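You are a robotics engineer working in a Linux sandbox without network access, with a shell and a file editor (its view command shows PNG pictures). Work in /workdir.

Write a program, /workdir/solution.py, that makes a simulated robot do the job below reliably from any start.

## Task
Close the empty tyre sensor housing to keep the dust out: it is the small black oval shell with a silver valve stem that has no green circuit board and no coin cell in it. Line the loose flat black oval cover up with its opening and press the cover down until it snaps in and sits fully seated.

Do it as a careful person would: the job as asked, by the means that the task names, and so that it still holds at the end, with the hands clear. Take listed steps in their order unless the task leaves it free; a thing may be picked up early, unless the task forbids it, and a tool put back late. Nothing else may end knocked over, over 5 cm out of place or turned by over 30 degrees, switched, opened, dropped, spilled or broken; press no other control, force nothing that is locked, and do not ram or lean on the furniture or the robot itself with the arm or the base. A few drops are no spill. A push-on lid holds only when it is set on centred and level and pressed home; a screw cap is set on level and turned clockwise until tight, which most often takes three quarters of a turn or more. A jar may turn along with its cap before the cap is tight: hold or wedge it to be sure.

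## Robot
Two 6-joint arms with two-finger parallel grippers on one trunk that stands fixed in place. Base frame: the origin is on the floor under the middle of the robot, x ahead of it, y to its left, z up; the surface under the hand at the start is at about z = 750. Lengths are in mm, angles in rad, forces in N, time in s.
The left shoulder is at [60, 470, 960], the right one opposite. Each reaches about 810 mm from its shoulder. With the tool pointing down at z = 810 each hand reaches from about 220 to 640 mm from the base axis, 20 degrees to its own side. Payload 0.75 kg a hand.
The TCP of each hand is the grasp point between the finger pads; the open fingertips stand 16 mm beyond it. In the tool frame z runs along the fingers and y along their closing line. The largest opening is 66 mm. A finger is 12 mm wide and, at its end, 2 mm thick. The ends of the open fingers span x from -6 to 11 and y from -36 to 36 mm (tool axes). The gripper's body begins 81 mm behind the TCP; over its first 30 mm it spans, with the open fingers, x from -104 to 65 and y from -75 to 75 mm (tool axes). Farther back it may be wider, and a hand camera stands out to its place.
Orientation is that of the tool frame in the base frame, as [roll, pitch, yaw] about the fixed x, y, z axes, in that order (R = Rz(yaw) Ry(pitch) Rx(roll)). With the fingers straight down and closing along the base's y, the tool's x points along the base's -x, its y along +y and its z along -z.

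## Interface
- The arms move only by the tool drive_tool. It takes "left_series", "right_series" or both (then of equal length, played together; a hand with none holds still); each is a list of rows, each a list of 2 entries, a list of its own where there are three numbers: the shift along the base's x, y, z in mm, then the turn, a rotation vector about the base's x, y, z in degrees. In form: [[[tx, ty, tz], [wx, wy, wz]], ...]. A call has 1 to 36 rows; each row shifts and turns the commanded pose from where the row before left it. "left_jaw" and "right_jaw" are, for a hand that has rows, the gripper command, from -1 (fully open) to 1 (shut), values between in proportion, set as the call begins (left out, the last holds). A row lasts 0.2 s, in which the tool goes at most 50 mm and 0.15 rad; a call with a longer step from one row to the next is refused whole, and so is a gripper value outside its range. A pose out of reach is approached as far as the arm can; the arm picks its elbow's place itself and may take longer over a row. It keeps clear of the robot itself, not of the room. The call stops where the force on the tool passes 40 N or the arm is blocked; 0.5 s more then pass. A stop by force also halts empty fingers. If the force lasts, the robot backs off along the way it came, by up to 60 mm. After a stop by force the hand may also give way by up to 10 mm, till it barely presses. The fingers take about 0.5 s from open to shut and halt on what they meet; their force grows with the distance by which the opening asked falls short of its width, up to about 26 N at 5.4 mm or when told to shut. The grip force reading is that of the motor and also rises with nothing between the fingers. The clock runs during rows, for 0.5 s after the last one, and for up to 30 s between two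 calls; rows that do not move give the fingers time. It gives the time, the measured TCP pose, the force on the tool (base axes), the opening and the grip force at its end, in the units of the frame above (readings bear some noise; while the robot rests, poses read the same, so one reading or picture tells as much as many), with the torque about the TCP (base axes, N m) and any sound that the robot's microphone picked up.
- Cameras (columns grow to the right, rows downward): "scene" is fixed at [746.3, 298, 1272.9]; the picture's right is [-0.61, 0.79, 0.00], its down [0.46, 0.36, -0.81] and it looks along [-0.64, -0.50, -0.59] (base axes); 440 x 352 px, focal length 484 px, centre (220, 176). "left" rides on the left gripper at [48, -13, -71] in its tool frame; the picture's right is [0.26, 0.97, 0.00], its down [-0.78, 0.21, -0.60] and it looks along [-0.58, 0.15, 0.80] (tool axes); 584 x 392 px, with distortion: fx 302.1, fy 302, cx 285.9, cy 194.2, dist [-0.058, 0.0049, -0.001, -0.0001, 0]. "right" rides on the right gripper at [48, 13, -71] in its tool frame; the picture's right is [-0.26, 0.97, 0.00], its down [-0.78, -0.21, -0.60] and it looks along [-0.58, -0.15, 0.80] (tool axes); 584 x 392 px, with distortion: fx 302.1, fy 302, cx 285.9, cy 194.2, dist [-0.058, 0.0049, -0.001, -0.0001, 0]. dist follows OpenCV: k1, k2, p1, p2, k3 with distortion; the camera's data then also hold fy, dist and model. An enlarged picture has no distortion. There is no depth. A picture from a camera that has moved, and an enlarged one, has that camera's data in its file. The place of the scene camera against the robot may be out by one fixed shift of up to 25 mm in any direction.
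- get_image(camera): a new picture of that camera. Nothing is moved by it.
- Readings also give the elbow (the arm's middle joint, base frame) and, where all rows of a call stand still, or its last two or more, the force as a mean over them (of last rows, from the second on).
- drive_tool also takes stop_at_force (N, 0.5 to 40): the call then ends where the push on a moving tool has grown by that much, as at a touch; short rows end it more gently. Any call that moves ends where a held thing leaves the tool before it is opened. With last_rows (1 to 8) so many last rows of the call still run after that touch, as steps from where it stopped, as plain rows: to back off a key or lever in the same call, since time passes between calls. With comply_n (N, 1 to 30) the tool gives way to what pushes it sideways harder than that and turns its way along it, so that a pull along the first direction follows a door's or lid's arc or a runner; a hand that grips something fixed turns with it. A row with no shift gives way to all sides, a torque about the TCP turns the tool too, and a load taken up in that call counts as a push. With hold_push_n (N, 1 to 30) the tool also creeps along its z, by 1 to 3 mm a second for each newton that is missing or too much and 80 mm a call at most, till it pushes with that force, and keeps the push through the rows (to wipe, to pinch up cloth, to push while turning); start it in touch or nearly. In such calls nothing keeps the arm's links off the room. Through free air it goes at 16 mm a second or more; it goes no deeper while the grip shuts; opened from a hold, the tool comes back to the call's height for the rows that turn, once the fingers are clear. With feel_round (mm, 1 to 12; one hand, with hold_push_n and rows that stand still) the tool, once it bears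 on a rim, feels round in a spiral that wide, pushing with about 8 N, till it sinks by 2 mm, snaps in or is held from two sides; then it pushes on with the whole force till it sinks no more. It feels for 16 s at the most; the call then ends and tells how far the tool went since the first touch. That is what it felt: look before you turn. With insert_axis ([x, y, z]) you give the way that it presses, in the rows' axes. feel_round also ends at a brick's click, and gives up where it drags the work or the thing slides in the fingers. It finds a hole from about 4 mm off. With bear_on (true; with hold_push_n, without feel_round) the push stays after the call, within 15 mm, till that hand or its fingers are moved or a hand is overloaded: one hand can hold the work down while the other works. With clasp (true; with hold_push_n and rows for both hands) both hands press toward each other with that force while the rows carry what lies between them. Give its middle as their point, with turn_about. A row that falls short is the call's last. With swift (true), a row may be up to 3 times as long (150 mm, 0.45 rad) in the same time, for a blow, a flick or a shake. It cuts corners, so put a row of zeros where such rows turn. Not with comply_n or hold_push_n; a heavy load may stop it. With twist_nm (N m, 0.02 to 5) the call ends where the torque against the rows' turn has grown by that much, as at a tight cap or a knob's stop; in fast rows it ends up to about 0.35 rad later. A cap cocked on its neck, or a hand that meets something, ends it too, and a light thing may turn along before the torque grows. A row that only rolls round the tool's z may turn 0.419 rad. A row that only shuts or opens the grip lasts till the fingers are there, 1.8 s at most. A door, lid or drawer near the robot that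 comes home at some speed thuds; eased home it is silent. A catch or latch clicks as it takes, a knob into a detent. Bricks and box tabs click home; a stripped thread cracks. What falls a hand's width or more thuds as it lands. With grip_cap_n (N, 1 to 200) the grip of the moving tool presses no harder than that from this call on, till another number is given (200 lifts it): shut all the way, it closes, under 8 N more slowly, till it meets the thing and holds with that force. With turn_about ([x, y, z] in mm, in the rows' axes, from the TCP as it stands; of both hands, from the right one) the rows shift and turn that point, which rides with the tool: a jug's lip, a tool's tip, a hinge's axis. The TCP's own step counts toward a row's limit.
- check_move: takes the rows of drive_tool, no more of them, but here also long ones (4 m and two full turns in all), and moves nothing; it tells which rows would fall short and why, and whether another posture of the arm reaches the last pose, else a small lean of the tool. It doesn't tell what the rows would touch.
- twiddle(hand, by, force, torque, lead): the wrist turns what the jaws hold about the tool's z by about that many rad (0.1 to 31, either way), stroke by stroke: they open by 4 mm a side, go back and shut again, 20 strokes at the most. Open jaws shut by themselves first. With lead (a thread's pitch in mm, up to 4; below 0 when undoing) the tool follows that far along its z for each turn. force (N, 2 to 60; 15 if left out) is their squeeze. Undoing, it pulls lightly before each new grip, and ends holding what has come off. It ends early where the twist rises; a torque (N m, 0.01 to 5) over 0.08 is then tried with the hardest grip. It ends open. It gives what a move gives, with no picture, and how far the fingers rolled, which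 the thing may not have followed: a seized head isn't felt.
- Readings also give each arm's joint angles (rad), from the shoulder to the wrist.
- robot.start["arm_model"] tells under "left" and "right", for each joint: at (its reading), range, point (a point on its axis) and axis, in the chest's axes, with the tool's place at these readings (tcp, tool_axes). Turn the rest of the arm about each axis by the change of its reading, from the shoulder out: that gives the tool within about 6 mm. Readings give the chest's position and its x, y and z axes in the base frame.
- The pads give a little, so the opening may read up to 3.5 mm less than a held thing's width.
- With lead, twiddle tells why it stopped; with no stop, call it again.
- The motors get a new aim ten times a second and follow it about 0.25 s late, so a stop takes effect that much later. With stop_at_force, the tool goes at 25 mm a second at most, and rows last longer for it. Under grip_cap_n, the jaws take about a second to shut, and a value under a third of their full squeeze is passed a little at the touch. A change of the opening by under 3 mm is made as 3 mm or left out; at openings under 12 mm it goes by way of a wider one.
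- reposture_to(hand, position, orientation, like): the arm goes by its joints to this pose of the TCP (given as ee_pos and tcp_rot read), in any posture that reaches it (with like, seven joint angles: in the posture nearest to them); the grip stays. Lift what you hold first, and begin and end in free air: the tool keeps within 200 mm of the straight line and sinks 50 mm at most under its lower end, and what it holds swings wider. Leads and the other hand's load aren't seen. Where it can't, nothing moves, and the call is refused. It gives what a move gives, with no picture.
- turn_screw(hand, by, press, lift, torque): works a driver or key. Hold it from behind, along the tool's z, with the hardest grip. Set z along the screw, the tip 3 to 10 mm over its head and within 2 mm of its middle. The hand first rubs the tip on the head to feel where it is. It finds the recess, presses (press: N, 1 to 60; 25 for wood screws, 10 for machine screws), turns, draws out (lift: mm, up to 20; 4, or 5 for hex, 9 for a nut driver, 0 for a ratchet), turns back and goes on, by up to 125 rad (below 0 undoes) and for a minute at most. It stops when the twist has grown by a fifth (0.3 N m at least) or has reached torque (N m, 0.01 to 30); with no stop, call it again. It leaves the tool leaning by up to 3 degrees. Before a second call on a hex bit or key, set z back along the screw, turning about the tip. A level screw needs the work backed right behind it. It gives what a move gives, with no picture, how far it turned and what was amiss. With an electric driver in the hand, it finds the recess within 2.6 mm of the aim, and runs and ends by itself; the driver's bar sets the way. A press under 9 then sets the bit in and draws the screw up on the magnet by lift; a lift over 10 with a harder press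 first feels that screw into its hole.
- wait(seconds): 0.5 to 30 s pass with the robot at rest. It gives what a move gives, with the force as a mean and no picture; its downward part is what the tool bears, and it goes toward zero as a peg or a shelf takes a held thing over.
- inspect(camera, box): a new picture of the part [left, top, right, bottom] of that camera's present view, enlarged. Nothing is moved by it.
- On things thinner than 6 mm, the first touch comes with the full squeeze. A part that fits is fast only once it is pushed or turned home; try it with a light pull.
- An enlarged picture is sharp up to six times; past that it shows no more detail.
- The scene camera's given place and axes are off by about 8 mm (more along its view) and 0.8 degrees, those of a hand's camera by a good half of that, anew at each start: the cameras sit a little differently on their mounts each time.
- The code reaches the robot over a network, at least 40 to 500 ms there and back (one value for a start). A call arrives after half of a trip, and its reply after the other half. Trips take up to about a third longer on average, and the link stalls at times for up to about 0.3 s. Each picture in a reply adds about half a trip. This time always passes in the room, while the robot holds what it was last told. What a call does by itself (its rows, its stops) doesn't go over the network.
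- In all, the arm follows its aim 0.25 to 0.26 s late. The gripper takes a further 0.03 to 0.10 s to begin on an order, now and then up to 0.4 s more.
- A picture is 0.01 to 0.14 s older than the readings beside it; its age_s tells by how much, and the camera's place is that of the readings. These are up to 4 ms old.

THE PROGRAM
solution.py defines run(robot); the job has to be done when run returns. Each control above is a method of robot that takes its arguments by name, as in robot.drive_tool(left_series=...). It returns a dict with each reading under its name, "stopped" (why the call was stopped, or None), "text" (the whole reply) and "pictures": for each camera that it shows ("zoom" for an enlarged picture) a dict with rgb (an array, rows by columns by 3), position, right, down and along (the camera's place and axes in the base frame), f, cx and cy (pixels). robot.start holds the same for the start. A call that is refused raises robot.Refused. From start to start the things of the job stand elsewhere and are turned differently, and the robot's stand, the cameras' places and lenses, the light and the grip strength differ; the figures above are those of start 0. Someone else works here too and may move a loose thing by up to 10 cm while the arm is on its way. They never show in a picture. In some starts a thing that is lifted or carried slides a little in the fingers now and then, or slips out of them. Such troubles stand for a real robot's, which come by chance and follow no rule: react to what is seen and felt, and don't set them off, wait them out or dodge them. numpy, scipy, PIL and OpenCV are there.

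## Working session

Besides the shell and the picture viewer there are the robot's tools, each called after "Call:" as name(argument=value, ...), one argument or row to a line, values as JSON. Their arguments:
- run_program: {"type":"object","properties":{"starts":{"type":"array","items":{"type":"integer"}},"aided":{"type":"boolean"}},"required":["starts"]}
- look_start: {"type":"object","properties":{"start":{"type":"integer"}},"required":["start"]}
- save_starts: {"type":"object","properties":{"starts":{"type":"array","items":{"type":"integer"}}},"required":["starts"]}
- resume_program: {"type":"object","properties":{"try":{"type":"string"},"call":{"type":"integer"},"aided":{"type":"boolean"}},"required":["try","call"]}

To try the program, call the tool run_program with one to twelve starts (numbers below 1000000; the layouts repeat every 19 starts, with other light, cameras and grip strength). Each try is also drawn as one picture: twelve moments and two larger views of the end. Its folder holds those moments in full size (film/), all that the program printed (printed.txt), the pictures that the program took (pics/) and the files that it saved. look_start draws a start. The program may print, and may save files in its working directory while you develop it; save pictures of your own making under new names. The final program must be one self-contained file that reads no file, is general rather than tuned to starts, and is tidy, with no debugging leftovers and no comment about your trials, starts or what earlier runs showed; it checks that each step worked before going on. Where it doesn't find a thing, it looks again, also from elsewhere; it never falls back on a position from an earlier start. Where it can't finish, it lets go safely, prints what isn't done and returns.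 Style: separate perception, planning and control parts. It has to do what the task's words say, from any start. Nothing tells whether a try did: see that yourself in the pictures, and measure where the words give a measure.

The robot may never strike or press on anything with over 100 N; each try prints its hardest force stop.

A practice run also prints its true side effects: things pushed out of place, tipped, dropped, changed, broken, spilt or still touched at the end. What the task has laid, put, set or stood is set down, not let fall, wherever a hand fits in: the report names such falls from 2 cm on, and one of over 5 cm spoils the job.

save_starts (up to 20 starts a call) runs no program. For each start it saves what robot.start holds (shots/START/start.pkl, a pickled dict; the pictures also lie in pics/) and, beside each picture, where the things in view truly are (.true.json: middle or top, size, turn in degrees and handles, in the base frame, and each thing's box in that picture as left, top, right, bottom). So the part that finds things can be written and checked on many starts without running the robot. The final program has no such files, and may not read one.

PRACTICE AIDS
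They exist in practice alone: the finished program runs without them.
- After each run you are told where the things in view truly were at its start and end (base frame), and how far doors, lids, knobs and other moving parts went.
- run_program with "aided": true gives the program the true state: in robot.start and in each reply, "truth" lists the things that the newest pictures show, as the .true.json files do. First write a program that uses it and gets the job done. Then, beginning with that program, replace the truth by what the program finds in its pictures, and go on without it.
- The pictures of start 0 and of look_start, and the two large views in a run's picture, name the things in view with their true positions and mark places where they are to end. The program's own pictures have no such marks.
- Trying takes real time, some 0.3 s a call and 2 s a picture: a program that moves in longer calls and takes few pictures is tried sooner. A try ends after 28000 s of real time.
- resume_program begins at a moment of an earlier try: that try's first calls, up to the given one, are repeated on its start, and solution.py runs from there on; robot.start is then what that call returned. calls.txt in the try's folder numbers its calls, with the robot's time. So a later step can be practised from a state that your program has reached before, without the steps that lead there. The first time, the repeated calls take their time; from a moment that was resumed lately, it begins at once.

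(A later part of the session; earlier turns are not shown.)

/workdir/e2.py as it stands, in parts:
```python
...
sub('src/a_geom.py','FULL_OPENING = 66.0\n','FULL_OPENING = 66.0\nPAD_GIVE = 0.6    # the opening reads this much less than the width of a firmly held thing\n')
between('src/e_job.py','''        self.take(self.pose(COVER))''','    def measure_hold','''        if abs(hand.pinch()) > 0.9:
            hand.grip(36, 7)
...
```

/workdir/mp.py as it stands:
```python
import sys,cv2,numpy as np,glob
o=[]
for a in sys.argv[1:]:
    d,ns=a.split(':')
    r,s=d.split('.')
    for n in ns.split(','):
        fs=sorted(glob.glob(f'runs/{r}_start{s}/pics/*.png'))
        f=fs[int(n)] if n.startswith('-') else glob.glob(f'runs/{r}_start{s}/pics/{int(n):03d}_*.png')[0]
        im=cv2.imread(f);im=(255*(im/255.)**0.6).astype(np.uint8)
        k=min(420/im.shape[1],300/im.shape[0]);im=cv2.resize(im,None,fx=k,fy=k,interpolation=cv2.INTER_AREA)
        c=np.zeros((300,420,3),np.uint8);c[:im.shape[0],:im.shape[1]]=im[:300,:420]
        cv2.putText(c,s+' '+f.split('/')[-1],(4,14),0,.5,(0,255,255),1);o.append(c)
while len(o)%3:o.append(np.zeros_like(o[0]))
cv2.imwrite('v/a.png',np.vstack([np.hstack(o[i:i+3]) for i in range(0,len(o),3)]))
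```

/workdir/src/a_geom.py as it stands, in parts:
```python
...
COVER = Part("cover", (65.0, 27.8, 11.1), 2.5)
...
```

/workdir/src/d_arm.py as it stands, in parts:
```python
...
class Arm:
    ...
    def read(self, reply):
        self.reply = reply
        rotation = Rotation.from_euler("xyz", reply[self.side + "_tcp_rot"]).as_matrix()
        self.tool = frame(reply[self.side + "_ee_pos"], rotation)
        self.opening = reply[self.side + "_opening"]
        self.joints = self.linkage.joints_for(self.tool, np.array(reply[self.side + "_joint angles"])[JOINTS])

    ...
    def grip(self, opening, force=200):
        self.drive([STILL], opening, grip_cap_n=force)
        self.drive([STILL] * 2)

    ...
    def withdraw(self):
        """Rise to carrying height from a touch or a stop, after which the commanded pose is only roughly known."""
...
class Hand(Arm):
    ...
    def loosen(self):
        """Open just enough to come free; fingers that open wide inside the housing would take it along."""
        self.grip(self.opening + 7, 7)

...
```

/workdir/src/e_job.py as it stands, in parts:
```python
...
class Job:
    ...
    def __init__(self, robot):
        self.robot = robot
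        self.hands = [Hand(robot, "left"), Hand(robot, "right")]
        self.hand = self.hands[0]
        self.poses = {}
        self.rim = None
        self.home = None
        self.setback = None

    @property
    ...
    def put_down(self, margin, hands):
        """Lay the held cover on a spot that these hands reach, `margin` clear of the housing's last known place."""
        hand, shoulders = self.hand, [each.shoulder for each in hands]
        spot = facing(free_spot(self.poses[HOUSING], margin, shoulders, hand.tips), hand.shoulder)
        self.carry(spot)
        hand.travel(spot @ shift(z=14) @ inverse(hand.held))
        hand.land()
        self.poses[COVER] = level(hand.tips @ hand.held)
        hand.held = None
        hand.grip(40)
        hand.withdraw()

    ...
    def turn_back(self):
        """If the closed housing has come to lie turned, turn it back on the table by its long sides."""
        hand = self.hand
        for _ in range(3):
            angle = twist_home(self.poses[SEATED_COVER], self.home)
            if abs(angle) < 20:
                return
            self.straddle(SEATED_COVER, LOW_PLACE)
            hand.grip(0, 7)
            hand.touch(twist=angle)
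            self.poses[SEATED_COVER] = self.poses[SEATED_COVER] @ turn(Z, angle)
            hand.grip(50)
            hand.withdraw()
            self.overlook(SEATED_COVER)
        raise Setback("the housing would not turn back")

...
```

View /workdir/v/a.png

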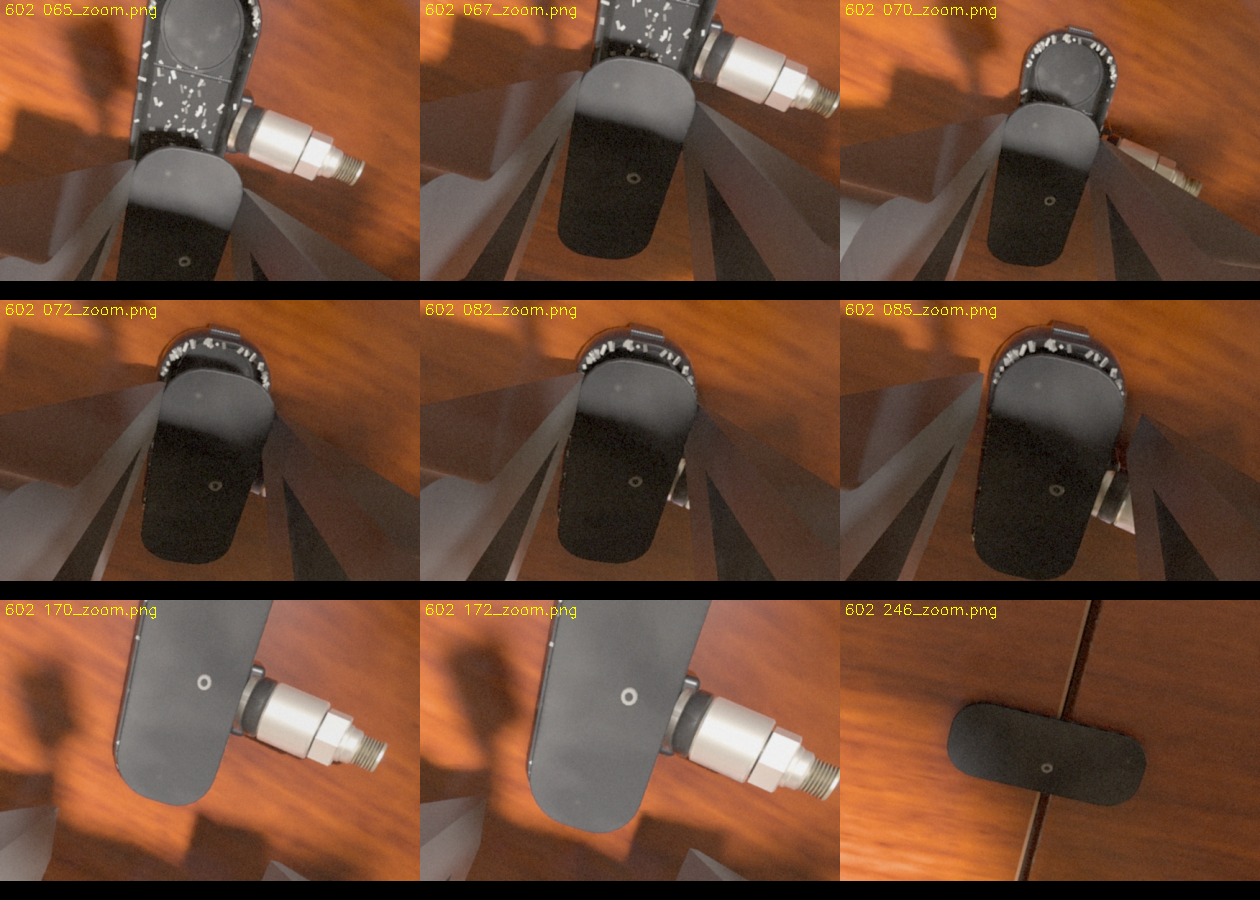

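```bash
cd /workdir && sed -n '1,/^class Hand/p' src/d_arm.py; cat xlib.py x15.py | head -120
```

```text
# ---------------------------------------------------------------- control

JOINTS = [0, 1, 3, 4, 5, 6]
STILL = [[0.0, 0.0, 0.0], [0.0, 0.0, 0.0]]


class Setback(Exception):
    """A step didn't work, so the job has to begin anew from what can be seen."""


class Missing(Setback):
    """A part is not where it was last seen."""


class Linkage:
    """The kinematics of one arm."""

    def __init__(self, start, side):
        model = start["arm_model"][side]
        chest = frame(start["chest position"], np.array(start["chest axes"]).T)
        self.rest = np.array(model["at"])[JOINTS]
        self.points = apply(chest, np.array(model["point"])[JOINTS])
        self.axes = np.array(model["axis"])[JOINTS] @ chest[:3, :3].T
        self.axes /= np.linalg.norm(self.axes, axis=1, keepdims=True)
        rotation = Rotation.from_matrix(chest[:3, :3] @ np.array(model["tool_axes"]).T).as_matrix()
        self.tool = frame(apply(chest, model["tcp"]), rotation)

    def forward(self, joints):
        """The tool's pose, and how it shifts and turns for each rad of each joint."""
        pose, axes, points = frame(), [], []
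        for axis, point, angle in zip(self.axes, self.points, joints - self.rest):
            axes.append(pose[:3, :3] @ axis)
            points.append(apply(pose, point))
            rotation = cv2.Rodrigues(axis * angle)[0]
            pose = pose @ frame(point - rotation @ point, rotation)
        pose = pose @ self.tool
        return pose, np.vstack([np.cross(axes, pose[:3, 3] - np.array(points)).T, np.degrees(axes).T])

    def joints_for(self, pose, joints):
        """The joint angles near `joints` that come closest to a pose."""
        weights = np.array([1, 1, 1, 3.5, 3.5, 3.5])
        for _ in range(60):
            reached, jacobian = self.forward(joints)
            error, jacobian = difference(pose, reached) * weights, jacobian * weights[:, None]
            if np.abs(error).max() < 1e-3:
                break
            step = np.linalg.solve(jacobian.T @ jacobian + 4 * np.eye(6), jacobian.T @ error)
            joints = joints + step * min(1.0, 0.4 / np.abs(step).max())
        return joints


class Arm:
    """Moves one hand to poses of the frame between its fingertips, in spite of sag and friction."""

    # How far each joint's command has to lead before the joint moves, how far it sags (rad), and its N mm per rad.
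    FRICTION = np.array([2, 17, 7, 2, 3, 2]) * 1e-3
    SAG = np.array([0, -24, -8, 0, 0, 0]) * 1e-3
    STIFFNESS = np.array([43, 220, 260, 20, 37, 10]) * 1e3

    def __init__(self, robot, side):
        self.robot, self.side = robot, side
        self.linkage = Linkage(robot.start, side)
        self.shoulder = frame(self.linkage.points[1])
        self.skew = frame()
        self.bias = self.SAG.copy()
        self.heard = ""
        self.read(robot.start)
        self.command = self.tool

    def read(self, reply):
        self.reply = reply
        rotation = Rotation.from_euler("xyz", reply[self.side + "_tcp_rot"]).as_matrix()
        self.tool = frame(reply[self.side + "_ee_pos"], rotation)
        self.opening = reply[self.side + "_opening"]
        self.joints = self.linkage.joints_for(self.tool, np.array(reply[self.side + "_joint angles"])[JOINTS])

    def check(self, reply):
        """Take in the reply to a move, and raise a setback if the move was stopped."""
        self.read(reply)
        self.heard += "".join(line for line in reply["text"].splitlines() if line.startswith("heard"))
        if reply["stopped"]:
            self.command = self.tool
            raise Setback(f"the {self.side} arm {reply['stopped']}")

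    @property
    def tips(self):
        """The pose of the fingertips; `skew` is how far the hand is truly turned from its reading."""
        read = self.tool @ TIPS
        return frame(read[:3, 3], self.skew[:3, :3] @ read[:3, :3])

    def tool_for(self, tips):
        return frame(tips[:3, 3], self.skew[:3, :3].T @ tips[:3, :3]) @ inverse(TIPS)

    def level_by(self, pose, weight):
        """Correct the skew by the measured pose of a thing that lies level; gives its pose afterwards."""
        seen = inverse(self.tips) @ pose
        self.skew = from_vector(weight * difference(level(pose), pose)) @ self.skew
        return level(self.tips @ seen)

    def anchor(self):
        """Make the commanded pose known exactly, with the hand staying about where it is. Only in free air."""
        command = self.linkage.forward(self.joints + self.bias)[0]
        position, orientation = list(command[:3, 3]), list(Rotation.from_matrix(command[:3, :3]).as_euler("xyz"))
        try:
            reply = self.robot.reposture_to(hand=self.side, position=position, orientation=orientation,
                                            like=self.reply[self.side + "_joint angles"])
        except self.robot.Refused:
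            return
        self.command = command
        self.check(reply)

    def jacobian(self):
        """How the fingertips shift and turn for each rad of each joint."""
        jacobian = self.linkage.forward(self.joints)[1]
        jacobian[:3] += np.cross(np.radians(jacobian[3:]).T, self.tips[:3, 3] - self.tool[:3, 3]).T
        return jacobian

    def drive(self, rows, opening=None, **options):
        options[self.side + "_series"] = rows
        if opening is not None:
            options[self.side + "_jaw"] = float(np.clip(1 - 2 * opening / FULL_OPENING, -1, 1))
        self.check(self.robot.drive_tool(**options))

    def glide(self, commands, opening=None):
        """Take the commanded pose along straight lines through the given poses."""
        rows = []
        for command in commands:
            step = difference(command, self.command)
            count = int(np.ceil(max(np.linalg.norm(step[:3]) / 40, np.linalg.norm(step[3:]) / 8, 1)))
            rows += [[list(step[:3] / count), list(step[3:] / count)]] * count
            self.command = command
        rows.append(STILL)
        for first in range(0, len(rows), 36):
            self.drive(rows[first:first + 36], opening)

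    def push_joints(self, change, opening=None):
        """Turn the joints by `change`, leading each through its friction, and learn from the outcome."""
        goal = self.joints + change
        lead = self.bias + self.FRICTION * np.clip(change / np.array([0.3, 0.3, 0.3, 1, 1, 1]) * 1e3, -1, 1)
        way = [goal] if np.abs(change).max() < 0.02 else [self.joints, goal]
        if abs(change[5]) > 2:
            way.insert(1, goal - change / 2)
        self.glide([self.linkage.forward(joints + lead)[0] for joints in way], opening)
        self.bias += np.clip(0.7 * (goal - self.joints), -0.01, 0.01)

    def change_for(self, tips):
        """How the joints have to turn to reach a pose, with the wrist's roll kept inside its range."""
        goal = self.linkage.joints_for(self.tool_for(tips), self.joints)
        goal[5] = (goal[5] + np.pi) % (2 * np.pi) - np.pi
        return goal - self.joints

    def travel(self, tips, opening=None):
        """Go to within a few mm of a pose."""
        self.push_joints(self.change_for(tips), opening)
        if np.linalg.norm(difference(tips, self.tips)[:3]) > 20:
            raise Setback(f"the {self.side} arm fell short")

    def relax(self):
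        """Take the lead off the joints, so that they don't creep on."""
        self.push_joints(np.zeros(6))

    def nudge(self, tips):
        """Shift the command by part of a small error, sparing the sticky shoulder.

        The arm ignores very small changes of its command, so the way there includes a slight twist of the wrist.
        """
        weights = np.array([10, 10, 3, 2.6, 2.6, 9])
        slope = self.jacobian() * weights[:, None] * [1, 0, 1, 1, 1, 1]
        error = difference(tips, self.tips) * weights
        change = np.linalg.solve(slope.T @ slope + 1e4 * np.eye(6), slope.T @ error)
        command = self.linkage.forward(self.linkage.joints_for(self.command, self.joints) + 0.55 * change)[0]
        self.glide([command @ turn(Z, 1.2), command])

    def settle(self, tips, sideways, height, degrees):
        """Go to a pose, then nudge until it is met within the given tolerances."""
        if np.linalg.norm(difference(tips, self.tips)[:3]) > 5:
            self.travel(shift(z=2) @ tips)
            self.relax()
        for _ in range(30):
            error = difference(tips, self.tips)
            if np.hypot(*error[:2]) < sideways and abs(error[2]) < height and abs(error[5]) < degrees:
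                return
            self.nudge(tips)
        raise Setback(f"the {self.side} arm would not settle")

    def grip(self, opening, force=200):
        self.drive([STILL], opening, grip_cap_n=force)
        self.drive([STILL] * 2)

    def touch(self, slide=(0, 0, 0), twist=0):
        """Creep along the fingers until they bear lightly on something, while sliding and twisting as given."""
        rows = int(np.clip(np.linalg.norm(slide) / 4 + abs(twist) / 3, 5, 18))
        self.drive([[list(np.divide(slide, rows)), list(twist / rows * Z)]] * rows + [STILL] * 5, hold_push_n=3)
        lead = self.bias + self.FRICTION * [0, 1, 0, 0, 0, 0] + self.strain(3)
        self.command = self.linkage.forward(self.joints + lead)[0]

    def land(self):
        """Sink onto what lies 5 to 15 mm below. A short move down sets the joints' friction that way first."""
        self.travel(shift(z=-3) @ self.tips)
        self.touch()

    def strain(self, force):
        """How far the joints' commands have to lead for the fingertips to press straight down with a force."""
        return -force * self.jacobian()[2] / self.STIFFNESS

    def press_harder(self, force):
        """Add to the force with which the fingertips bear down, without dragging them sideways."""
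        commanded = self.linkage.joints_for(self.command, self.joints)
        self.glide([self.linkage.forward(commanded + self.strain(force))[0]])

    def rise(self, height):
        """Go straight up until the fingertips are about `height` over the table."""
        for _ in range(3):
            missing = TABLE_HEIGHT + height - self.tips[2, 3]
            if missing > 0.08 * height:
                self.travel(leaning(shift(z=missing) @ self.tips, self.shoulder))

    def withdraw(self):
        """Rise to carrying height from a touch or a stop, after which the commanded pose is only roughly known."""
        bias = self.bias.copy()
        self.push_joints(self.change_for(shift(z=max(TABLE_HEIGHT + CARRY_HEIGHT - self.tips[2, 3], 3)) @ self.tips))
        self.bias = bias
        self.anchor()
        self.rise(CARRY_HEIGHT)


class Hand(Arm):

import pickle,time,inspect as _i,traceback
np.set_printoptions(precision=2,suppress=True,linewidth=190)
LOG=[]
DBG=open('dbg.txt','w')
def note(*a): print(*a,file=DBG,flush=True)
def where(): return '<'.join(f.function for f in _i.stack(0)[2:9] if f.function not in('close_up','run','w','sight','f','<module>','_run_code','_run_module_code','_run_module_as_main','run_path','close_housing','main'))[:40]
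_view=Hand.view
def _logged_view(self,picture):
    v=_view(self,picture)
    ok,jpg=cv2.imencode('.png',picture['rgb'])
    LOG.append(dict(tag=where(),pic=dict(picture,rgb=jpg),tips=self.tips,tool=self.tool,cam=self.mount,opening=self.opening,side=self.side,held=self.held,truth=getattr(self.robot,'truth',None),fits=[],call=getattr(self.robot,'calls',0),skew=self.skew,poses={p.name:q for p,q in JOB[0].poses.items()} if JOB else {}))
    v.entry=LOG[-1];v.index=len(LOG)-1
    return v
Hand.view=_logged_view
JOB=[]
_init=Job.__init__
def init(self,robot): _init(self,robot);JOB.append(self)
Job.__init__=init
def said(view,name,pose,q):
    if hasattr(view,'entry'):
        e=view.entry;e['fits'].append((name,pose))
        note(f"[{view.index}] c{e['call']} {e['side'][0]} {e['tag'][:18]} {name[:4]} {q} rel",to_vector(inverse(e['tips'])@pose),'abs',pose[:3,3].round(1),round(heading(pose),1),to_vector(inverse(level(pose))@pose)[3:5].round(1))
_fit=fit_cover
def fit_cover(view,*a,**k):
    pose,share=_fit(view,*a,**k)
    if _i.stack(0)[1].function not in('locate_cover','locate_held_cover','best_resting_fit','has_slid','<listcomp>'): said(view,'cover',pose,f'{share:.2f}')
    view.shares=getattr(view,'shares',[])+[round(float(share),2)]
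    return pose,share
_lc=locate_cover
def locate_cover(view,*a,**k):
    pose=_lc(view,*a,**k)
    if pose is None: note(f'[{view.index}] no cover',view.shares)
    else: said(view,'cover',pose,max(view.shares))
    return pose
LOCATE[COVER]=locate_cover
_br=locate_resting_cover
def locate_resting_cover(view,*a,**k):
    pose=_br(view,*a,**k)
    if pose is None: note(f'[{view.index}] no resting cover')
    else: said(view,'cover',pose,'mark')
    return pose
LOCATE[RESTING_COVER]=locate_resting_cover
_bs=locate_seated_cover
def locate_seated_cover(view,*a,**k):
    pose=_bs(view,*a,**k)
    if pose is None: note(f'[{view.index}] no seated cover')
    else: said(view,'cover',pose,'seat')
    return pose
LOCATE[SEATED_COVER]=locate_seated_cover
_gp=grip_place
def grip_place(h,c):
    p=_gp(h,c);note('    grip_place',p,to_vector(inverse(h)@c),p is not None and finger_room(h,c@shift(p)));return p
_hs=has_slid
def has_slid(view,pose):
    r=_hs(view,pose)
    if r or view.shares[-2]<.85: note(f'[{view.index}] slid',r,view.shares)
    return r
_match=match_housing
def match_housing(view,*a,**k):
    pose,m,v=_match(view,*a,**k);said(view,'housing',pose,f'{m.sum()}/{v.sum()}');return pose,m,v
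def spy(cls,name,after):
    f=getattr(cls,name)
    def w(self,*a,**k):
        t0=self.tips if hasattr(self,'tips') else None
        r=f(self,*a,**k);note('   ',name,*after(self,t0,r,a,k));return r
    setattr(cls,name,w)
_fr=follow_rim
def follow_rim(view,rim,guess,reach):
    p=_fr(view,rim,guess,reach)
    if p is not None: said(view,'housing',p,f'rim d {to_vector(inverse(guess)@p)[:2]}')
    else: note(f'[{view.index}] rim lost')
    return p
spy(Arm,'press_harder',lambda s,t,r,a,k:(a[0],'moved',difference(s.tips,t),'z',round(s.tips[2,3],2),s.reply.get(s.side+'_wrist_force')))
spy(Arm,'touch',lambda s,t,r,a,k:('moved',difference(s.tips,t),'z',round(s.tips[2,3],2),s.reply.get(s.side+'_mean force')))
spy(Arm,'grip',lambda s,t,r,a,k:(a[0],'->',s.opening,difference(s.tips,t)[:3]))
spy(Arm,'withdraw',lambda s,t,r,a,k:(round(s.tips[2,3]),difference(s.tips,t)))
spy(Arm,'travel',lambda s,t,r,a,k:(s.side[0],a[0][:3,3].round(),round(heading(a[0])),'err',difference(s.tips,a[0]).round(1)))
spy(Arm,'settle',lambda s,t,r,a,k:(s.robot.calls,difference(a[0],s.tips)))
_sinit=Setback.__init__
def sinit(self,*a): _sinit(self,*a);note('SETBACK',*a)
Setback.__init__=sinit
class Proxy:
    def __init__(s,r): s.r=r;s.start=r.start;s.Refused=r.Refused;s.truth=None;s.calls=0;s.last={}
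    def __getattr__(s,n):
        def f(**k):
            a=getattr(s.r,n)(**k);s.calls+=1
            if a.get('truth'):
                s.truth=[t for t in a['truth'] if t['name'] in('sensor cover','empty sensor housing')]
                for t in s.truth:
                    d=(t['centre'],t['yaw'],t.get('tilt'),t['foot_top_z'])
                    o=s.last.get(t['name'])
                    if not o or (n in('inspect','get_image') and o!=d) or (t['name'][0]=='e' and o!=d): s.last[t['name']]=d;note('      truth',t['name'][-7:],*d)
            ex=[l for l in a['text'].split('\n') if l.startswith(('heard','stopped'))]
            if ex or a['stopped']: note('   call',s.calls,n,ex,a['stopped'])
            return a
        return f
def dump(): pickle.dump(LOG,open('log.pkl','wb'))
STEPS=[]
_pj=Arm.push_joints
def push_joints(self,change,*a,**k):
    q0=self.joints.copy();t0=self.tips;_pj(self,change,*a,**k)
    STEPS.append(dict(side=self.side,q0=q0,change=change.copy(),qc=self.linkage.joints_for(self.command,self.joints),q=self.joints.copy(),who=_i.stack(0)[1].function,call=self.robot.calls,move=difference(self.tips,t0),z=self.tips[2,3]))
Arm.push_joints=push_joints
def dump(): pickle.dump(LOG,open('log.pkl','wb'));pickle.dump(STEPS,open('steps.pkl','wb'))
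_lh=locate_held_cover
def locate_held_cover(view,tips,guess):
    p=_lh(view,tips,guess)
    if p is None: note(f'[{view.index}] no held cover',view.shares)
    else: said(view,'cover',tips@p,view.shares)
    return p
_run0=run
def run(robot):
  robot=Proxy(robot)
  try:
    _run0(robot)
    j=JOB[0]
    if j.closed:
      j.go_over(SEATED_COVER);j.hand.picture();j.stand_clear()
  except Exception as e: print(traceback.format_exc())
```

```bash
cd /workdir && awk '$1>=268 && $1<=300' runs/075_start602/calls.txt | tr '\n' ';'; echo; python3 mp.py 075.602:304,306,310,326,328,346; grep -h "press_harder" runs/072_start*/dbg.txt runs/067_start*/dbg.txt | awk '{print}' | sed 's/moved.*\] z/z/' | tail -30; for d in runs/067_start* runs/072_start*; do echo -n "$(grep -c 'press_harder 3 ' $d/dbg.txt) "; done
```

```text
268 285.2 s drive_tool;269 286.4 s drive_tool;270 286.5 s inspect;271 287.7 s drive_tool;272 287.8 s inspect;273 289.6 s drive_tool;274 290.6 s drive_tool;275 290.7 s inspect;276 292.0 s drive_tool;277 293.2 s drive_tool;278 294.1 s drive_tool;279 295.1 s drive_tool;280 296.1 s drive_tool;281 298.7 s drive_tool;282 299.7 s drive_tool;283 300.7 s drive_tool;284 301.7 s drive_tool;285 302.7 s drive_tool;286 303.9 s drive_tool;287 304.7 s reposture_to;288 305.7 s drive_tool;289 306.9 s drive_tool;290 307.0 s inspect;291 308.2 s drive_tool;292 308.3 s inspect;293 309.6 s drive_tool;294 310.6 s drive_tool;295 311.8 s drive_tool;296 313.0 s drive_tool;297 314.2 s drive_tool;298 315.4 s drive_tool;299 316.4 s drive_tool;300 319.0 s drive_tool;
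    press_harder -6 z 761.6 [-16.1, -16.7, 8.0]
    press_harder 3 z 764.04 [-8.4, 11.8, 10.3]
    press_harder 3 z 763.75 [-10.2, 15.7, 11.1]
    press_harder 3 z 763.54 [-1.8, 3.0, 15.4]
    press_harder 3 z 763.35 [4.0, -5.5, 18.2]
    press_harder 3 z 762.26 [5.8, -9.3, 22.9]
    press_harder 3 z 762.27 [-6.2, 8.4, 23.0]
    press_harder -18 z 762.96 [-12.0, 18.5, 5.7]
    press_harder 3 z 764.6 [-11.2, 14.5, 11.5]
    press_harder 3 z 763.3 [1.7, -0.8, 13.0]
    press_harder 3 z 763.11 [3.4, -3.0, 16.6]
    press_harder -9 z 763.61 [-15.3, 18.8, 5.4]
    press_harder 3 z 763.97 [-1.2, 2.1, 10.2]
    press_harder 3 z 763.87 [-10.3, 15.7, 11.4]
    press_harder 3 z 763.18 [0.5, -0.3, 16.7]
    press_harder 3 z 762.58 [7.4, -10.7, 20.4]
    press_harder 3 z 762.48 [-4.6, 7.0, 20.4]
    press_harder -15 z 762.97 [-1.7, 3.2, 7.5]
    press_harder 3 z 763.83 [-10.0, 14.4, 10.7]
    press_harder 3 z 763.64 [0.3, -0.3, 14.8]
    press_harder 3 z 763.34 [3.0, -4.3, 15.7]
    press_harder 3 z 762.35 [-9.7, 14.7, 17.3]
    press_harder 3 z 762.25 [-6.3, 8.8, 21.5]
    press_harder -15 z 763.14 [-11.8, 17.3, 5.5]
    press_harder 3 z 762.65 [11.0, 11.2, 13.3]
    press_harder 3 z 762.86 [-11.5, -14.3, 14.0]
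    press_harder 3 z 762.85 [-3.7, -5.0, 14.7]
    press_harder 3 z 761.95 [-8.3, -10.4, 18.4]
    press_harder 3 z 761.95 [8.5, 9.2, 22.8]
    press_harder -15 z 761.96 [-10.4, -11.9, 5.1]
4 5 3 4 6 4 2 6 3 5 5 5 5 5 3 5 6 5 6 6 5 5 
```

View /workdir/v/a.png

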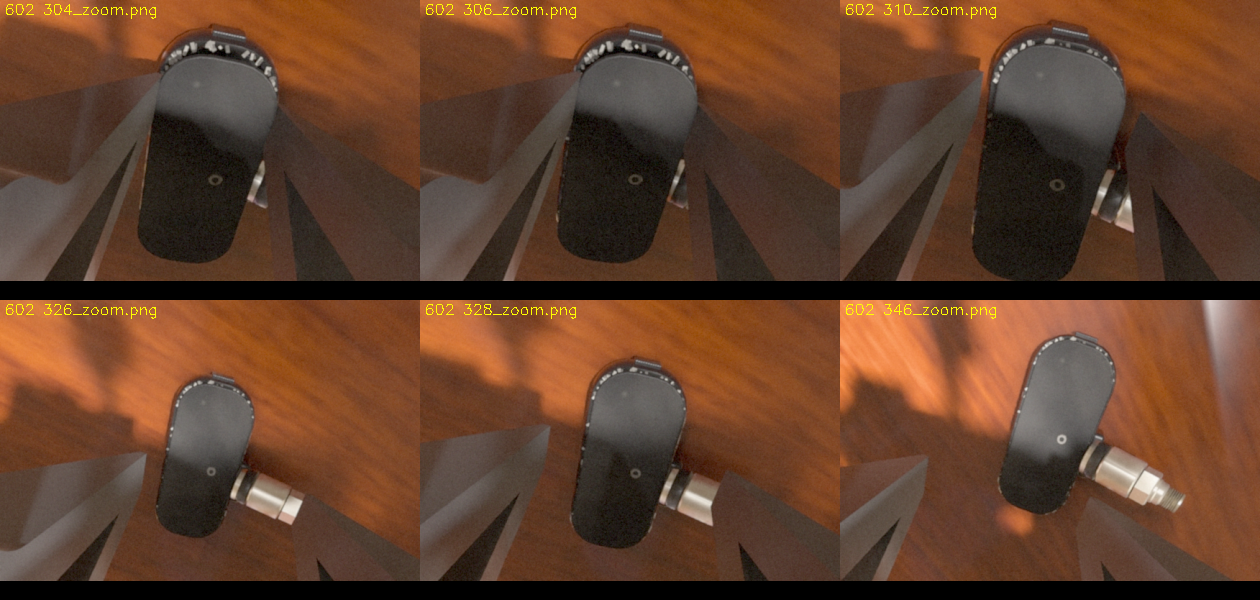

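```bash
cd /workdir && cat > solution.py <<'E'
def run(robot):
    print([l for l in robot.start["text"].splitlines() if l.startswith(("stopped","heard","left_ee","left_wrist","left_open","time"))], robot.start.get("stopped"))
E
```

```text
(no output)
```

Call:
resume_program(
  try="075_start602",
  call=285,
  aided=true,
)

```text
start 602: the program ran to its end; ended at 303 s after 0 calls; force stops 0; side effects: housing empty was pushed out of place; cover is still touched; picture: runs/076_start602/film.png
truly, at the start (base frame, mm): empty sensor housing middle [458.0, 34.0, 763.0], turned 42.0 degrees; sensor cover middle [400.0, 150.0, 751.0], turned -90.0 degrees; spares box lid middle [620.0, 226.0, 898.0], turned to -0.0 degrees (shut 0.0, open 150.0); spares box middle [622.0, 234.0, 825.0], turned -21.0 degrees; valve nut middle [452.0, 46.0, 764.0], turned to 0.0 degrees (shut 0.0, open 720.0); nail brush middle [490.0, 480.0, 767.0], turned -115.0 degrees; zip bag flap middle [626.0, -6.0, 752.0], turned to -0.0 degrees (shut 0.0, open 120.0); old coin cell middle [696.0, 37.0, 755.0], turned -83.0 degrees; old coin cell middle [600.0, -106.0, 753.0], turned -77.0 degrees; zip bag middle [637.0, -20.0, 753.0], turned -90.0 degrees; sensor board middle [606.0, -131.0, 753.0], turned -77.0 degrees; new coin cell middle [649.0, -35.0, 753.0], turned 28.0 degrees; open tyre sensor middle [716.0, 26.0, 763.0], turned -83.0 degrees; sponge middle [565.0, 620.0, 766.0]; sensor board middle [699.0, 12.0, 755.0], turned -83.0 degrees
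truly, at the end (base frame, mm): empty sensor housing middle [368.0, 20.0, 763.0], turned 15.0 degrees; sensor cover middle [373.0, 2.0, 761.0], turned 15.0 degrees; valve nut middle [367.0, 34.0, 764.0], turned to 0.0 degrees (shut 0.0, open 720.0); spares box middle [622.0, 234.0, 825.0], turned -21.0 degrees; zip bag flap middle [710.0, -61.0, 755.0], turned to -0.0 degrees (shut 0.0, open 120.0); spares box lid middle [620.0, 226.0, 898.0], turned to -0.0 degrees (shut 0.0, open 150.0); bare sensor board middle [522.0, -497.0, 753.0], turned -95.0 degrees; zip bag flap middle [741.0, -113.0, 752.0], turned to -0.0 degrees (shut 0.0, open 120.0); tester button middle [550.0, -543.0, 774.0], slid to -0.0 (shut 0.0, open 2.0); new coin cell middle [511.0, -602.0, 753.0], turned -50.0 degrees; open tyre sensor middle [778.0, -84.0, 763.0], turned -72.0 degrees; sensor board middle [764.0, -102.0, 755.0], turned -72.0 degrees; cell tester middle [600.0, -535.0, 764.0], turned -90.0 degrees; reader switch middle [559.0, -630.0, 777.0], slid to 0.0 (shut 0.0, open 12.0)
truly, parts that move: spares box lid turns from 0 (shut) to 150 (open) degrees: -0 at the start, -0 to -0 on the way, -0 at the end; valve nut turns from 0 (shut) to 720 (open) degrees: 0 at the start, 0 to 0 on the way, 0 at the end; zip bag flap turns from 0 (shut) to 120 (open) degrees: -0 at the start, -0 to -0 on the way, -0 at the end; zip bag flap turns from 0 (shut) to 120 (open) degrees: -0 at the start, -0 to -0 on the way, -0 at the end; zip bag flap turns from 0 (shut) to 120 (open) degrees: -0 at the start, -0 to -0 on the way, -0 at the end; zip bag flap turns from 0 (shut) to 120 (open) degrees: -0 at the start, -0 to -0 on the way, -0 at the end; valve nut turns from 0 (shut) to 720 (open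) degrees: 0 at the start, 0 to 0 on the way, 0 at the end; valve nut turns from 0 (shut) to 720 (open) degrees: 0 at the start, 0 to 0 on the way, 0 at the end
['time: 302.7', 'left_ee_pos: [377.7, 5.7, 776.0]', 'left_wrist_force: [-8.8, 12.6, 7.8]', 'left_opening: 0.0'] None
```

```bash
cd /workdir && awk '$1>=298' runs/075_start602/calls.txt | tr '\n' ';'
```

```text
298 315.4 s drive_tool;299 316.4 s drive_tool;300 319.0 s drive_tool;301 321.6 s drive_tool;302 325.3 s drive_tool;303 326.3 s drive_tool;304 329.5 s drive_tool;305 330.4 s drive_tool;306 331.8 s drive_tool;307 332.6 s reposture_to;308 334.0 s drive_tool;309 334.1 s inspect;310 335.4 s drive_tool;311 335.5 s inspect;312 336.6 s drive_tool;313 337.5 s drive_tool;314 338.7 s drive_tool;315 339.9 s drive_tool;316 341.1 s drive_tool;317 342.3 s drive_tool;318 343.3 s drive_tool;319 345.9 s drive_tool;320 351.1 s drive_tool;321 352.3 s drive_tool;322 353.1 s reposture_to;323 354.1 s drive_tool;324 355.1 s drive_tool;325 356.5 s drive_tool;326 357.9 s drive_tool;327 357.9 s inspect;328 361.2 s drive_tool;
```

Call:
resume_program(
  try="075_start602",
  call=301,
  aided=true,
)

```text
start 602: the program ran to its end; ended at 322 s after 0 calls; force stops 0; side effects: housing empty was pushed out of place; picture: runs/077_start602/film.png
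truly, at the start (base frame, mm): empty sensor housing middle [458.0, 34.0, 763.0], turned 42.0 degrees; sensor cover middle [400.0, 150.0, 751.0], turned -90.0 degrees; spares box lid middle [620.0, 226.0, 898.0], turned to -0.0 degrees (shut 0.0, open 150.0); spares box middle [622.0, 234.0, 825.0], turned -21.0 degrees; valve nut middle [452.0, 46.0, 764.0], turned to 0.0 degrees (shut 0.0, open 720.0); nail brush middle [490.0, 480.0, 767.0], turned -115.0 degrees; zip bag flap middle [626.0, -6.0, 752.0], turned to -0.0 degrees (shut 0.0, open 120.0); old coin cell middle [696.0, 37.0, 755.0], turned -83.0 degrees; old coin cell middle [600.0, -106.0, 753.0], turned -77.0 degrees; zip bag middle [637.0, -20.0, 753.0], turned -90.0 degrees; sensor board middle [606.0, -131.0, 753.0], turned -77.0 degrees; new coin cell middle [649.0, -35.0, 753.0], turned 28.0 degrees; open tyre sensor middle [716.0, 26.0, 763.0], turned -83.0 degrees; sponge middle [565.0, 620.0, 766.0]; sensor board middle [699.0, 12.0, 755.0], turned -83.0 degrees
truly, at the end (base frame, mm): empty sensor housing middle [367.0, 21.0, 763.0], turned 15.0 degrees; sensor cover middle [372.0, 2.0, 761.0], turned 15.0 degrees; valve nut middle [367.0, 34.0, 764.0], turned to 0.0 degrees (shut 0.0, open 720.0); old coin cell middle [600.0, -106.0, 753.0], turned -77.0 degrees; zip bag flap middle [666.0, -107.0, 752.0], turned to -0.0 degrees (shut 0.0, open 120.0); new coin cell middle [684.0, -87.0, 755.0], turned -66.0 degrees; zip bag middle [675.0, -121.0, 753.0], turned -90.0 degrees; zip bag middle [699.0, -73.0, 755.0], turned -90.0 degrees; spares box middle [622.0, 234.0, 825.0], turned -21.0 degrees; bare sensor board middle [522.0, -497.0, 753.0], turned -95.0 degrees; spares box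 lid middle [620.0, 226.0, 898.0], turned to -0.0 degrees (shut 0.0, open 150.0); tester button middle [550.0, -543.0, 774.0], slid to -0.0 (shut 0.0, open 2.0); new coin cell middle [511.0, -602.0, 753.0], turned -50.0 degrees; zip bag flap middle [741.0, -113.0, 752.0], turned to -0.0 degrees (shut 0.0, open 120.0); cell tester middle [600.0, -535.0, 764.0], turned -90.0 degrees; reader switch middle [559.0, -630.0, 777.0], slid to 0.0 (shut 0.0, open 12.0)
truly, parts that move: spares box lid turns from 0 (shut) to 150 (open) degrees: -0 at the start, -0 to -0 on the way, -0 at the end; valve nut turns from 0 (shut) to 720 (open) degrees: 0 at the start, 0 to 0 on the way, 0 at the end; zip bag flap turns from 0 (shut) to 120 (open) degrees: -0 at the start, -0 to -0 on the way, -0 at the end; zip bag flap turns from 0 (shut) to 120 (open) degrees: -0 at the start, -0 to -0 on the way, -0 at the end; zip bag flap turns from 0 (shut) to 120 (open) degrees: -0 at the start, -0 to -0 on the way, -0 at the end; tester button slides from 0 (shut) to 2 (open) mm: -0 at the start, -0 to -0 on the way, -0 at the end; reader switch slides from 0 (shut) to 12 (open) mm: 0 at the start, 0 to 0 on the way, 0 at the end
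['time: 321.6', 'left_ee_pos: [353.9, 0.5, 763.7]', 'left_wrist_force: [-3.8, 6.5, 9.5]', 'left_opening: 40.5'] None
```

Call:
resume_program(
  try="075_start602",
  call=305,
  aided=true,
)

```text
start 602: the program ran to its end; ended at 330 s after 0 calls; force stops 1, the hardest at 40 N; side effects: none; picture: runs/078_start602/film.png
truly, at the start (base frame, mm): empty sensor housing middle [458.0, 34.0, 763.0], turned 42.0 degrees; sensor cover middle [400.0, 150.0, 751.0], turned -90.0 degrees; spares box lid middle [620.0, 226.0, 898.0], turned to -0.0 degrees (shut 0.0, open 150.0); spares box middle [622.0, 234.0, 825.0], turned -21.0 degrees; valve nut middle [452.0, 46.0, 764.0], turned to 0.0 degrees (shut 0.0, open 720.0); nail brush middle [490.0, 480.0, 767.0], turned -115.0 degrees; zip bag flap middle [626.0, -6.0, 752.0], turned to -0.0 degrees (shut 0.0, open 120.0); old coin cell middle [696.0, 37.0, 755.0], turned -83.0 degrees; old coin cell middle [600.0, -106.0, 753.0], turned -77.0 degrees; zip bag middle [637.0, -20.0, 753.0], turned -90.0 degrees; sensor board middle [606.0, -131.0, 753.0], turned -77.0 degrees; new coin cell middle [649.0, -35.0, 753.0], turned 28.0 degrees; open tyre sensor middle [716.0, 26.0, 763.0], turned -83.0 degrees; sponge middle [565.0, 620.0, 766.0]; sensor board middle [699.0, 12.0, 755.0], turned -83.0 degrees
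truly, at the end (base frame, mm): empty sensor housing middle [354.0, 25.0, 763.0], turned 39.0 degrees; sensor cover middle [366.0, 10.0, 761.0], turned 38.0 degrees; valve nut middle [348.0, 37.0, 764.0], turned to 0.0 degrees (shut 0.0, open 720.0); zip bag flap middle [626.0, -6.0, 752.0], turned to -0.0 degrees (shut 0.0, open 120.0); zip bag middle [637.0, -20.0, 753.0], turned -90.0 degrees; bare sensor board middle [522.0, -497.0, 753.0], turned -95.0 degrees; spares box middle [622.0, 234.0, 825.0], turned -21.0 degrees; spares box lid middle [620.0, 226.0, 898.0], turned to -0.0 degrees (shut 0.0, open 150.0); tester button middle [550.0, -543.0, 774.0], slid to -0.0 (shut 0.0, open 2.0); new coin cell middle [511.0, -602.0, 753.0], turned -50.0 degrees; cell tester middle [600.0, -535.0, 764.0], turned -90.0 degrees; reader switch middle [559.0, -630.0, 777.0], slid to 0.0 (shut 0.0, open 12.0)
truly, parts that move: spares box lid turns from 0 (shut) to 150 (open) degrees: -0 at the start, -0 to -0 on the way, -0 at the end; valve nut turns from 0 (shut) to 720 (open) degrees: 0 at the start, 0 to 0 on the way, 0 at the end; zip bag flap turns from 0 (shut) to 120 (open) degrees: -0 at the start, -0 to -0 on the way, -0 at the end; tester button slides from 0 (shut) to 2 (open) mm: -0 at the start, -0 to -0 on the way, -0 at the end; reader switch slides from 0 (shut) to 12 (open) mm: 0 at the start, 0 to 0 on the way, 0 at the end
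['time: 330.4', 'left_ee_pos: [350.5, 0.2, 763.8]', 'left_wrist_force: [5.2, -8.8, -1.3]', 'left_opening: 44.4', 'stopped in row 1 (left hand): the force on the tool passed its limit at 40 N (the readings are from after the stop); the commanded pose is now the measured one'] stopped in row 1 (left hand): the force on the tool passed its limit at 40 N (the readings are from after the stop); the commanded pose is now the measured one
```

Call:
resume_program(
  try="075_start602",
  call=304,
  aided=true,
)

```text
start 602: the program ran to its end; ended at 330 s after 0 calls; force stops 0; side effects: housing empty is still touched; picture: runs/079_start602/film.png
truly, at the start (base frame, mm): empty sensor housing middle [458.0, 34.0, 763.0], turned 42.0 degrees; sensor cover middle [400.0, 150.0, 751.0], turned -90.0 degrees; spares box lid middle [620.0, 226.0, 898.0], turned to -0.0 degrees (shut 0.0, open 150.0); spares box middle [622.0, 234.0, 825.0], turned -21.0 degrees; valve nut middle [452.0, 46.0, 764.0], turned to 0.0 degrees (shut 0.0, open 720.0); nail brush middle [490.0, 480.0, 767.0], turned -115.0 degrees; zip bag flap middle [626.0, -6.0, 752.0], turned to -0.0 degrees (shut 0.0, open 120.0); old coin cell middle [696.0, 37.0, 755.0], turned -83.0 degrees; old coin cell middle [600.0, -106.0, 753.0], turned -77.0 degrees; zip bag middle [637.0, -20.0, 753.0], turned -90.0 degrees; sensor board middle [606.0, -131.0, 753.0], turned -77.0 degrees; new coin cell middle [649.0, -35.0, 753.0], turned 28.0 degrees; open tyre sensor middle [716.0, 26.0, 763.0], turned -83.0 degrees; sponge middle [565.0, 620.0, 766.0]; sensor board middle [699.0, 12.0, 755.0], turned -83.0 degrees
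truly, at the end (base frame, mm): empty sensor housing middle [354.0, 25.0, 763.0], turned 39.0 degrees; sensor cover middle [366.0, 10.0, 761.0], turned 38.0 degrees; valve nut middle [348.0, 37.0, 765.0], turned to 0.0 degrees (shut 0.0, open 720.0); zip bag flap middle [626.0, -6.0, 752.0], turned to -0.0 degrees (shut 0.0, open 120.0); zip bag middle [637.0, -20.0, 753.0], turned -90.0 degrees; bare sensor board middle [522.0, -497.0, 753.0], turned -95.0 degrees; spares box middle [622.0, 234.0, 825.0], turned -21.0 degrees; spares box lid middle [620.0, 226.0, 898.0], turned to -0.0 degrees (shut 0.0, open 150.0); tester button middle [550.0, -543.0, 774.0], slid to -0.0 (shut 0.0, open 2.0); new coin cell middle [511.0, -602.0, 753.0], turned -50.0 degrees; cell tester middle [600.0, -535.0, 764.0], turned -90.0 degrees; reader switch middle [559.0, -630.0, 777.0], slid to 0.0 (shut 0.0, open 12.0)
truly, parts that move: spares box lid turns from 0 (shut) to 150 (open) degrees: -0 at the start, -0 to -0 on the way, -0 at the end; valve nut turns from 0 (shut) to 720 (open) degrees: 0 at the start, 0 to 0 on the way, 0 at the end; zip bag flap turns from 0 (shut) to 120 (open) degrees: -0 at the start, -0 to -0 on the way, -0 at the end; tester button slides from 0 (shut) to 2 (open) mm: -0 at the start, -0 to -0 on the way, -0 at the end; reader switch slides from 0 (shut) to 12 (open) mm: 0 at the start, 0 to 0 on the way, 0 at the end
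['time: 329.5', 'left_ee_pos: [351.4, -0.5, 763.5]', 'left_wrist_force: [-11.7, 17.5, 10.2]', 'left_opening: 30.1'] None
```

```bash
cd /workdir && cat > solution.py <<'E'
def run(robot):
    S=[[0,0,0],[0,0,0]]
    def show(r): print(r["left_ee_pos"],r["left_wrist_force"],r["left_opening"],r["stopped"])
    show(robot.drive_tool(left_series=[S],left_jaw=1-2*37/66,grip_cap_n=7))
    show(robot.drive_tool(left_series=[S,S]))
    show(robot.drive_tool(left_series=[[[0,0,35],[0,0,0]],S]))
E
```

```text
(no output)
```

Call:
resume_program(
  try="075_start602",
  call=304,
  aided=true,
)

```text
start 602: the program ran to its end; ended at 332 s after 3 calls; force stops 0; side effects: none; picture: runs/080_start602/film.png
truly, at the start (base frame, mm): empty sensor housing middle [458.0, 34.0, 763.0], turned 42.0 degrees; sensor cover middle [400.0, 150.0, 751.0], turned -90.0 degrees; spares box lid middle [620.0, 226.0, 898.0], turned to -0.0 degrees (shut 0.0, open 150.0); spares box middle [622.0, 234.0, 825.0], turned -21.0 degrees; valve nut middle [452.0, 46.0, 764.0], turned to 0.0 degrees (shut 0.0, open 720.0); nail brush middle [490.0, 480.0, 767.0], turned -115.0 degrees; zip bag flap middle [626.0, -6.0, 752.0], turned to -0.0 degrees (shut 0.0, open 120.0); old coin cell middle [696.0, 37.0, 755.0], turned -83.0 degrees; old coin cell middle [600.0, -106.0, 753.0], turned -77.0 degrees; zip bag middle [637.0, -20.0, 753.0], turned -90.0 degrees; sensor board middle [606.0, -131.0, 753.0], turned -77.0 degrees; new coin cell middle [649.0, -35.0, 753.0], turned 28.0 degrees; open tyre sensor middle [716.0, 26.0, 763.0], turned -83.0 degrees; sponge middle [565.0, 620.0, 766.0]; sensor board middle [699.0, 12.0, 755.0], turned -83.0 degrees
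truly, at the end (base frame, mm): empty sensor housing middle [353.0, 30.0, 763.0], turned 36.0 degrees; sensor cover middle [364.0, 15.0, 761.0], turned 35.0 degrees; valve nut middle [348.0, 43.0, 764.0], turned to 0.0 degrees (shut 0.0, open 720.0); zip bag flap middle [626.0, -6.0, 752.0], turned to -0.0 degrees (shut 0.0, open 120.0); zip bag middle [637.0, -20.0, 753.0], turned -90.0 degrees; spares box middle [622.0, 234.0, 825.0], turned -21.0 degrees; bare sensor board middle [522.0, -497.0, 753.0], turned -95.0 degrees; spares box lid middle [620.0, 226.0, 898.0], turned to -0.0 degrees (shut 0.0, open 150.0); tester button middle [550.0, -543.0, 774.0], slid to -0.0 (shut 0.0, open 2.0); new coin cell middle [511.0, -602.0, 753.0], turned -50.0 degrees; cell tester middle [600.0, -535.0, 764.0], turned -90.0 degrees; reader switch middle [559.0, -630.0, 777.0], slid to 0.0 (shut 0.0, open 12.0)
truly, parts that move: spares box lid turns from 0 (shut) to 150 (open) degrees: -0 at the start, -0 to -0 on the way, -0 at the end; valve nut turns from 0 (shut) to 720 (open) degrees: 0 at the start, 0 to 0 on the way, 0 at the end; zip bag flap turns from 0 (shut) to 120 (open) degrees: -0 at the start, -0 to -0 on the way, -0 at the end; tester button slides from 0 (shut) to 2 (open) mm: -0 at the start, -0 to -0 on the way, -0 at the end; reader switch slides from 0 (shut) to 12 (open) mm: 0 at the start, 0 to 0 on the way, 0 at the end
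[351.3, -0.3, 763.5] [-1.7, -0.3, 12.8] 35.9 None
[351.2, -0.2, 763.5] [-1.8, 0.7, 11.8] 35.9 None
[347.6, 7.2, 767.2] [4.0, -10.1, -9.0] 37.2 None
```

```bash
cd /workdir && sed -i 's/1-2\*37\/66/1-2*50\/66/' solution.py && cat solution.py
```

```text
def run(robot):
    S=[[0,0,0],[0,0,0]]
    def show(r): print(r["left_ee_pos"],r["left_wrist_force"],r["left_opening"],r["stopped"])
    show(robot.drive_tool(left_series=[S],left_jaw=1-2*50/66,grip_cap_n=7))
    show(robot.drive_tool(left_series=[S,S]))
    show(robot.drive_tool(left_series=[[[0,0,35],[0,0,0]],S]))
```

Call:
resume_program(
  try="075_start602",
  call=304,
  aided=true,
)

```text
start 602: the program ran to its end; ended at 332 s after 3 calls; force stops 1, the hardest at 40 N; side effects: none; picture: runs/081_start602/film.png
truly, at the start (base frame, mm): empty sensor housing middle [458.0, 34.0, 763.0], turned 42.0 degrees; sensor cover middle [400.0, 150.0, 751.0], turned -90.0 degrees; spares box lid middle [620.0, 226.0, 898.0], turned to -0.0 degrees (shut 0.0, open 150.0); spares box middle [622.0, 234.0, 825.0], turned -21.0 degrees; valve nut middle [452.0, 46.0, 764.0], turned to 0.0 degrees (shut 0.0, open 720.0); nail brush middle [490.0, 480.0, 767.0], turned -115.0 degrees; zip bag flap middle [626.0, -6.0, 752.0], turned to -0.0 degrees (shut 0.0, open 120.0); old coin cell middle [696.0, 37.0, 755.0], turned -83.0 degrees; old coin cell middle [600.0, -106.0, 753.0], turned -77.0 degrees; zip bag middle [637.0, -20.0, 753.0], turned -90.0 degrees; sensor board middle [606.0, -131.0, 753.0], turned -77.0 degrees; new coin cell middle [649.0, -35.0, 753.0], turned 28.0 degrees; open tyre sensor middle [716.0, 26.0, 763.0], turned -83.0 degrees; sponge middle [565.0,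 620.0, 766.0]; sensor board middle [699.0, 12.0, 755.0], turned -83.0 degrees
truly, at the end (base frame, mm): empty sensor housing middle [354.0, 25.0, 763.0], turned 39.0 degrees; sensor cover middle [366.0, 10.0, 761.0], turned 38.0 degrees; valve nut middle [348.0, 37.0, 764.0], turned to 0.0 degrees (shut 0.0, open 720.0); zip bag flap middle [626.0, -6.0, 752.0], turned to -0.0 degrees (shut 0.0, open 120.0); zip bag middle [637.0, -20.0, 753.0], turned -90.0 degrees; spares box middle [622.0, 234.0, 825.0], turned -21.0 degrees; bare sensor board middle [522.0, -497.0, 753.0], turned -95.0 degrees; spares box lid middle [620.0, 226.0, 898.0], turned to -0.0 degrees (shut 0.0, open 150.0); tester button middle [550.0, -543.0, 774.0], slid to -0.0 (shut 0.0, open 2.0); new coin cell middle [511.0, -602.0, 753.0], turned -50.0 degrees; cell tester middle [600.0, -535.0, 764.0], turned -90.0 degrees; reader switch middle [559.0, -630.0, 777.0], slid to 0.0 (shut 0.0, open 12.0)
truly, parts that move: spares box lid turns from 0 (shut) to 150 (open) degrees: -0 at the start, -0 to -0 on the way, -0 at the end; valve nut turns from 0 (shut) to 720 (open) degrees: 0 at the start, 0 to 0 on the way, 0 at the end; zip bag flap turns from 0 (shut) to 120 (open) degrees: -0 at the start, -0 to -0 on the way, -0 at the end; tester button slides from 0 (shut) to 2 (open) mm: -0 at the start, -0 to -0 on the way, -0 at the end; reader switch slides from 0 (shut) to 12 (open) mm: 0 at the start, 0 to 0 on the way, 0 at the end
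[350.2, 0.3, 763.8] [5.6, -8.7, 3.5] 45.3 stopped in row 1 (left hand): the force on the tool passed its limit at 40 N (the readings are from after the stop); the commanded pose is now the measured one
[350.2, 0.2, 763.8] [0.0, -0.5, 0.8] 45.3 None
[346.9, 4.8, 780.3] [-0.9, 0.7, -8.9] 45.3 None
```

```bash
cd /workdir && sed -i 's/1-2\*50\/66,grip_cap_n=7/1-2*40\/66,grip_cap_n=200/' solution.py && python3 - <<'E'
s=open('src/e_job.py').read()
old='''            hand.grip(50)
'''
new='''            hand.grip(40)
'''
assert s.count(old)==1; s=s.replace(old,new)
old='''        hand = self.hand
        hand.withdraw()
        if hand.held is not None and hand.opening > 20:
'''
new='''        hand = self.hand
        if hand.held is None and abs(hand.opening - COVER.outline[1]) < 4:
            hand.loosen()
        hand.withdraw()
        if hand.held is not None and hand.opening > 20:
'''
assert s.count(old)==1; s=s.replace(old,new)
open('src/e_job.py','w').write(s)
E
cat solution.py
```

```text
def run(robot):
    S=[[0,0,0],[0,0,0]]
    def show(r): print(r["left_ee_pos"],r["left_wrist_force"],r["left_opening"],r["stopped"])
    show(robot.drive_tool(left_series=[S],left_jaw=1-2*40/66,grip_cap_n=200))
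    show(robot.drive_tool(left_series=[S,S]))
    show(robot.drive_tool(left_series=[[[0,0,35],[0,0,0]],S]))
```

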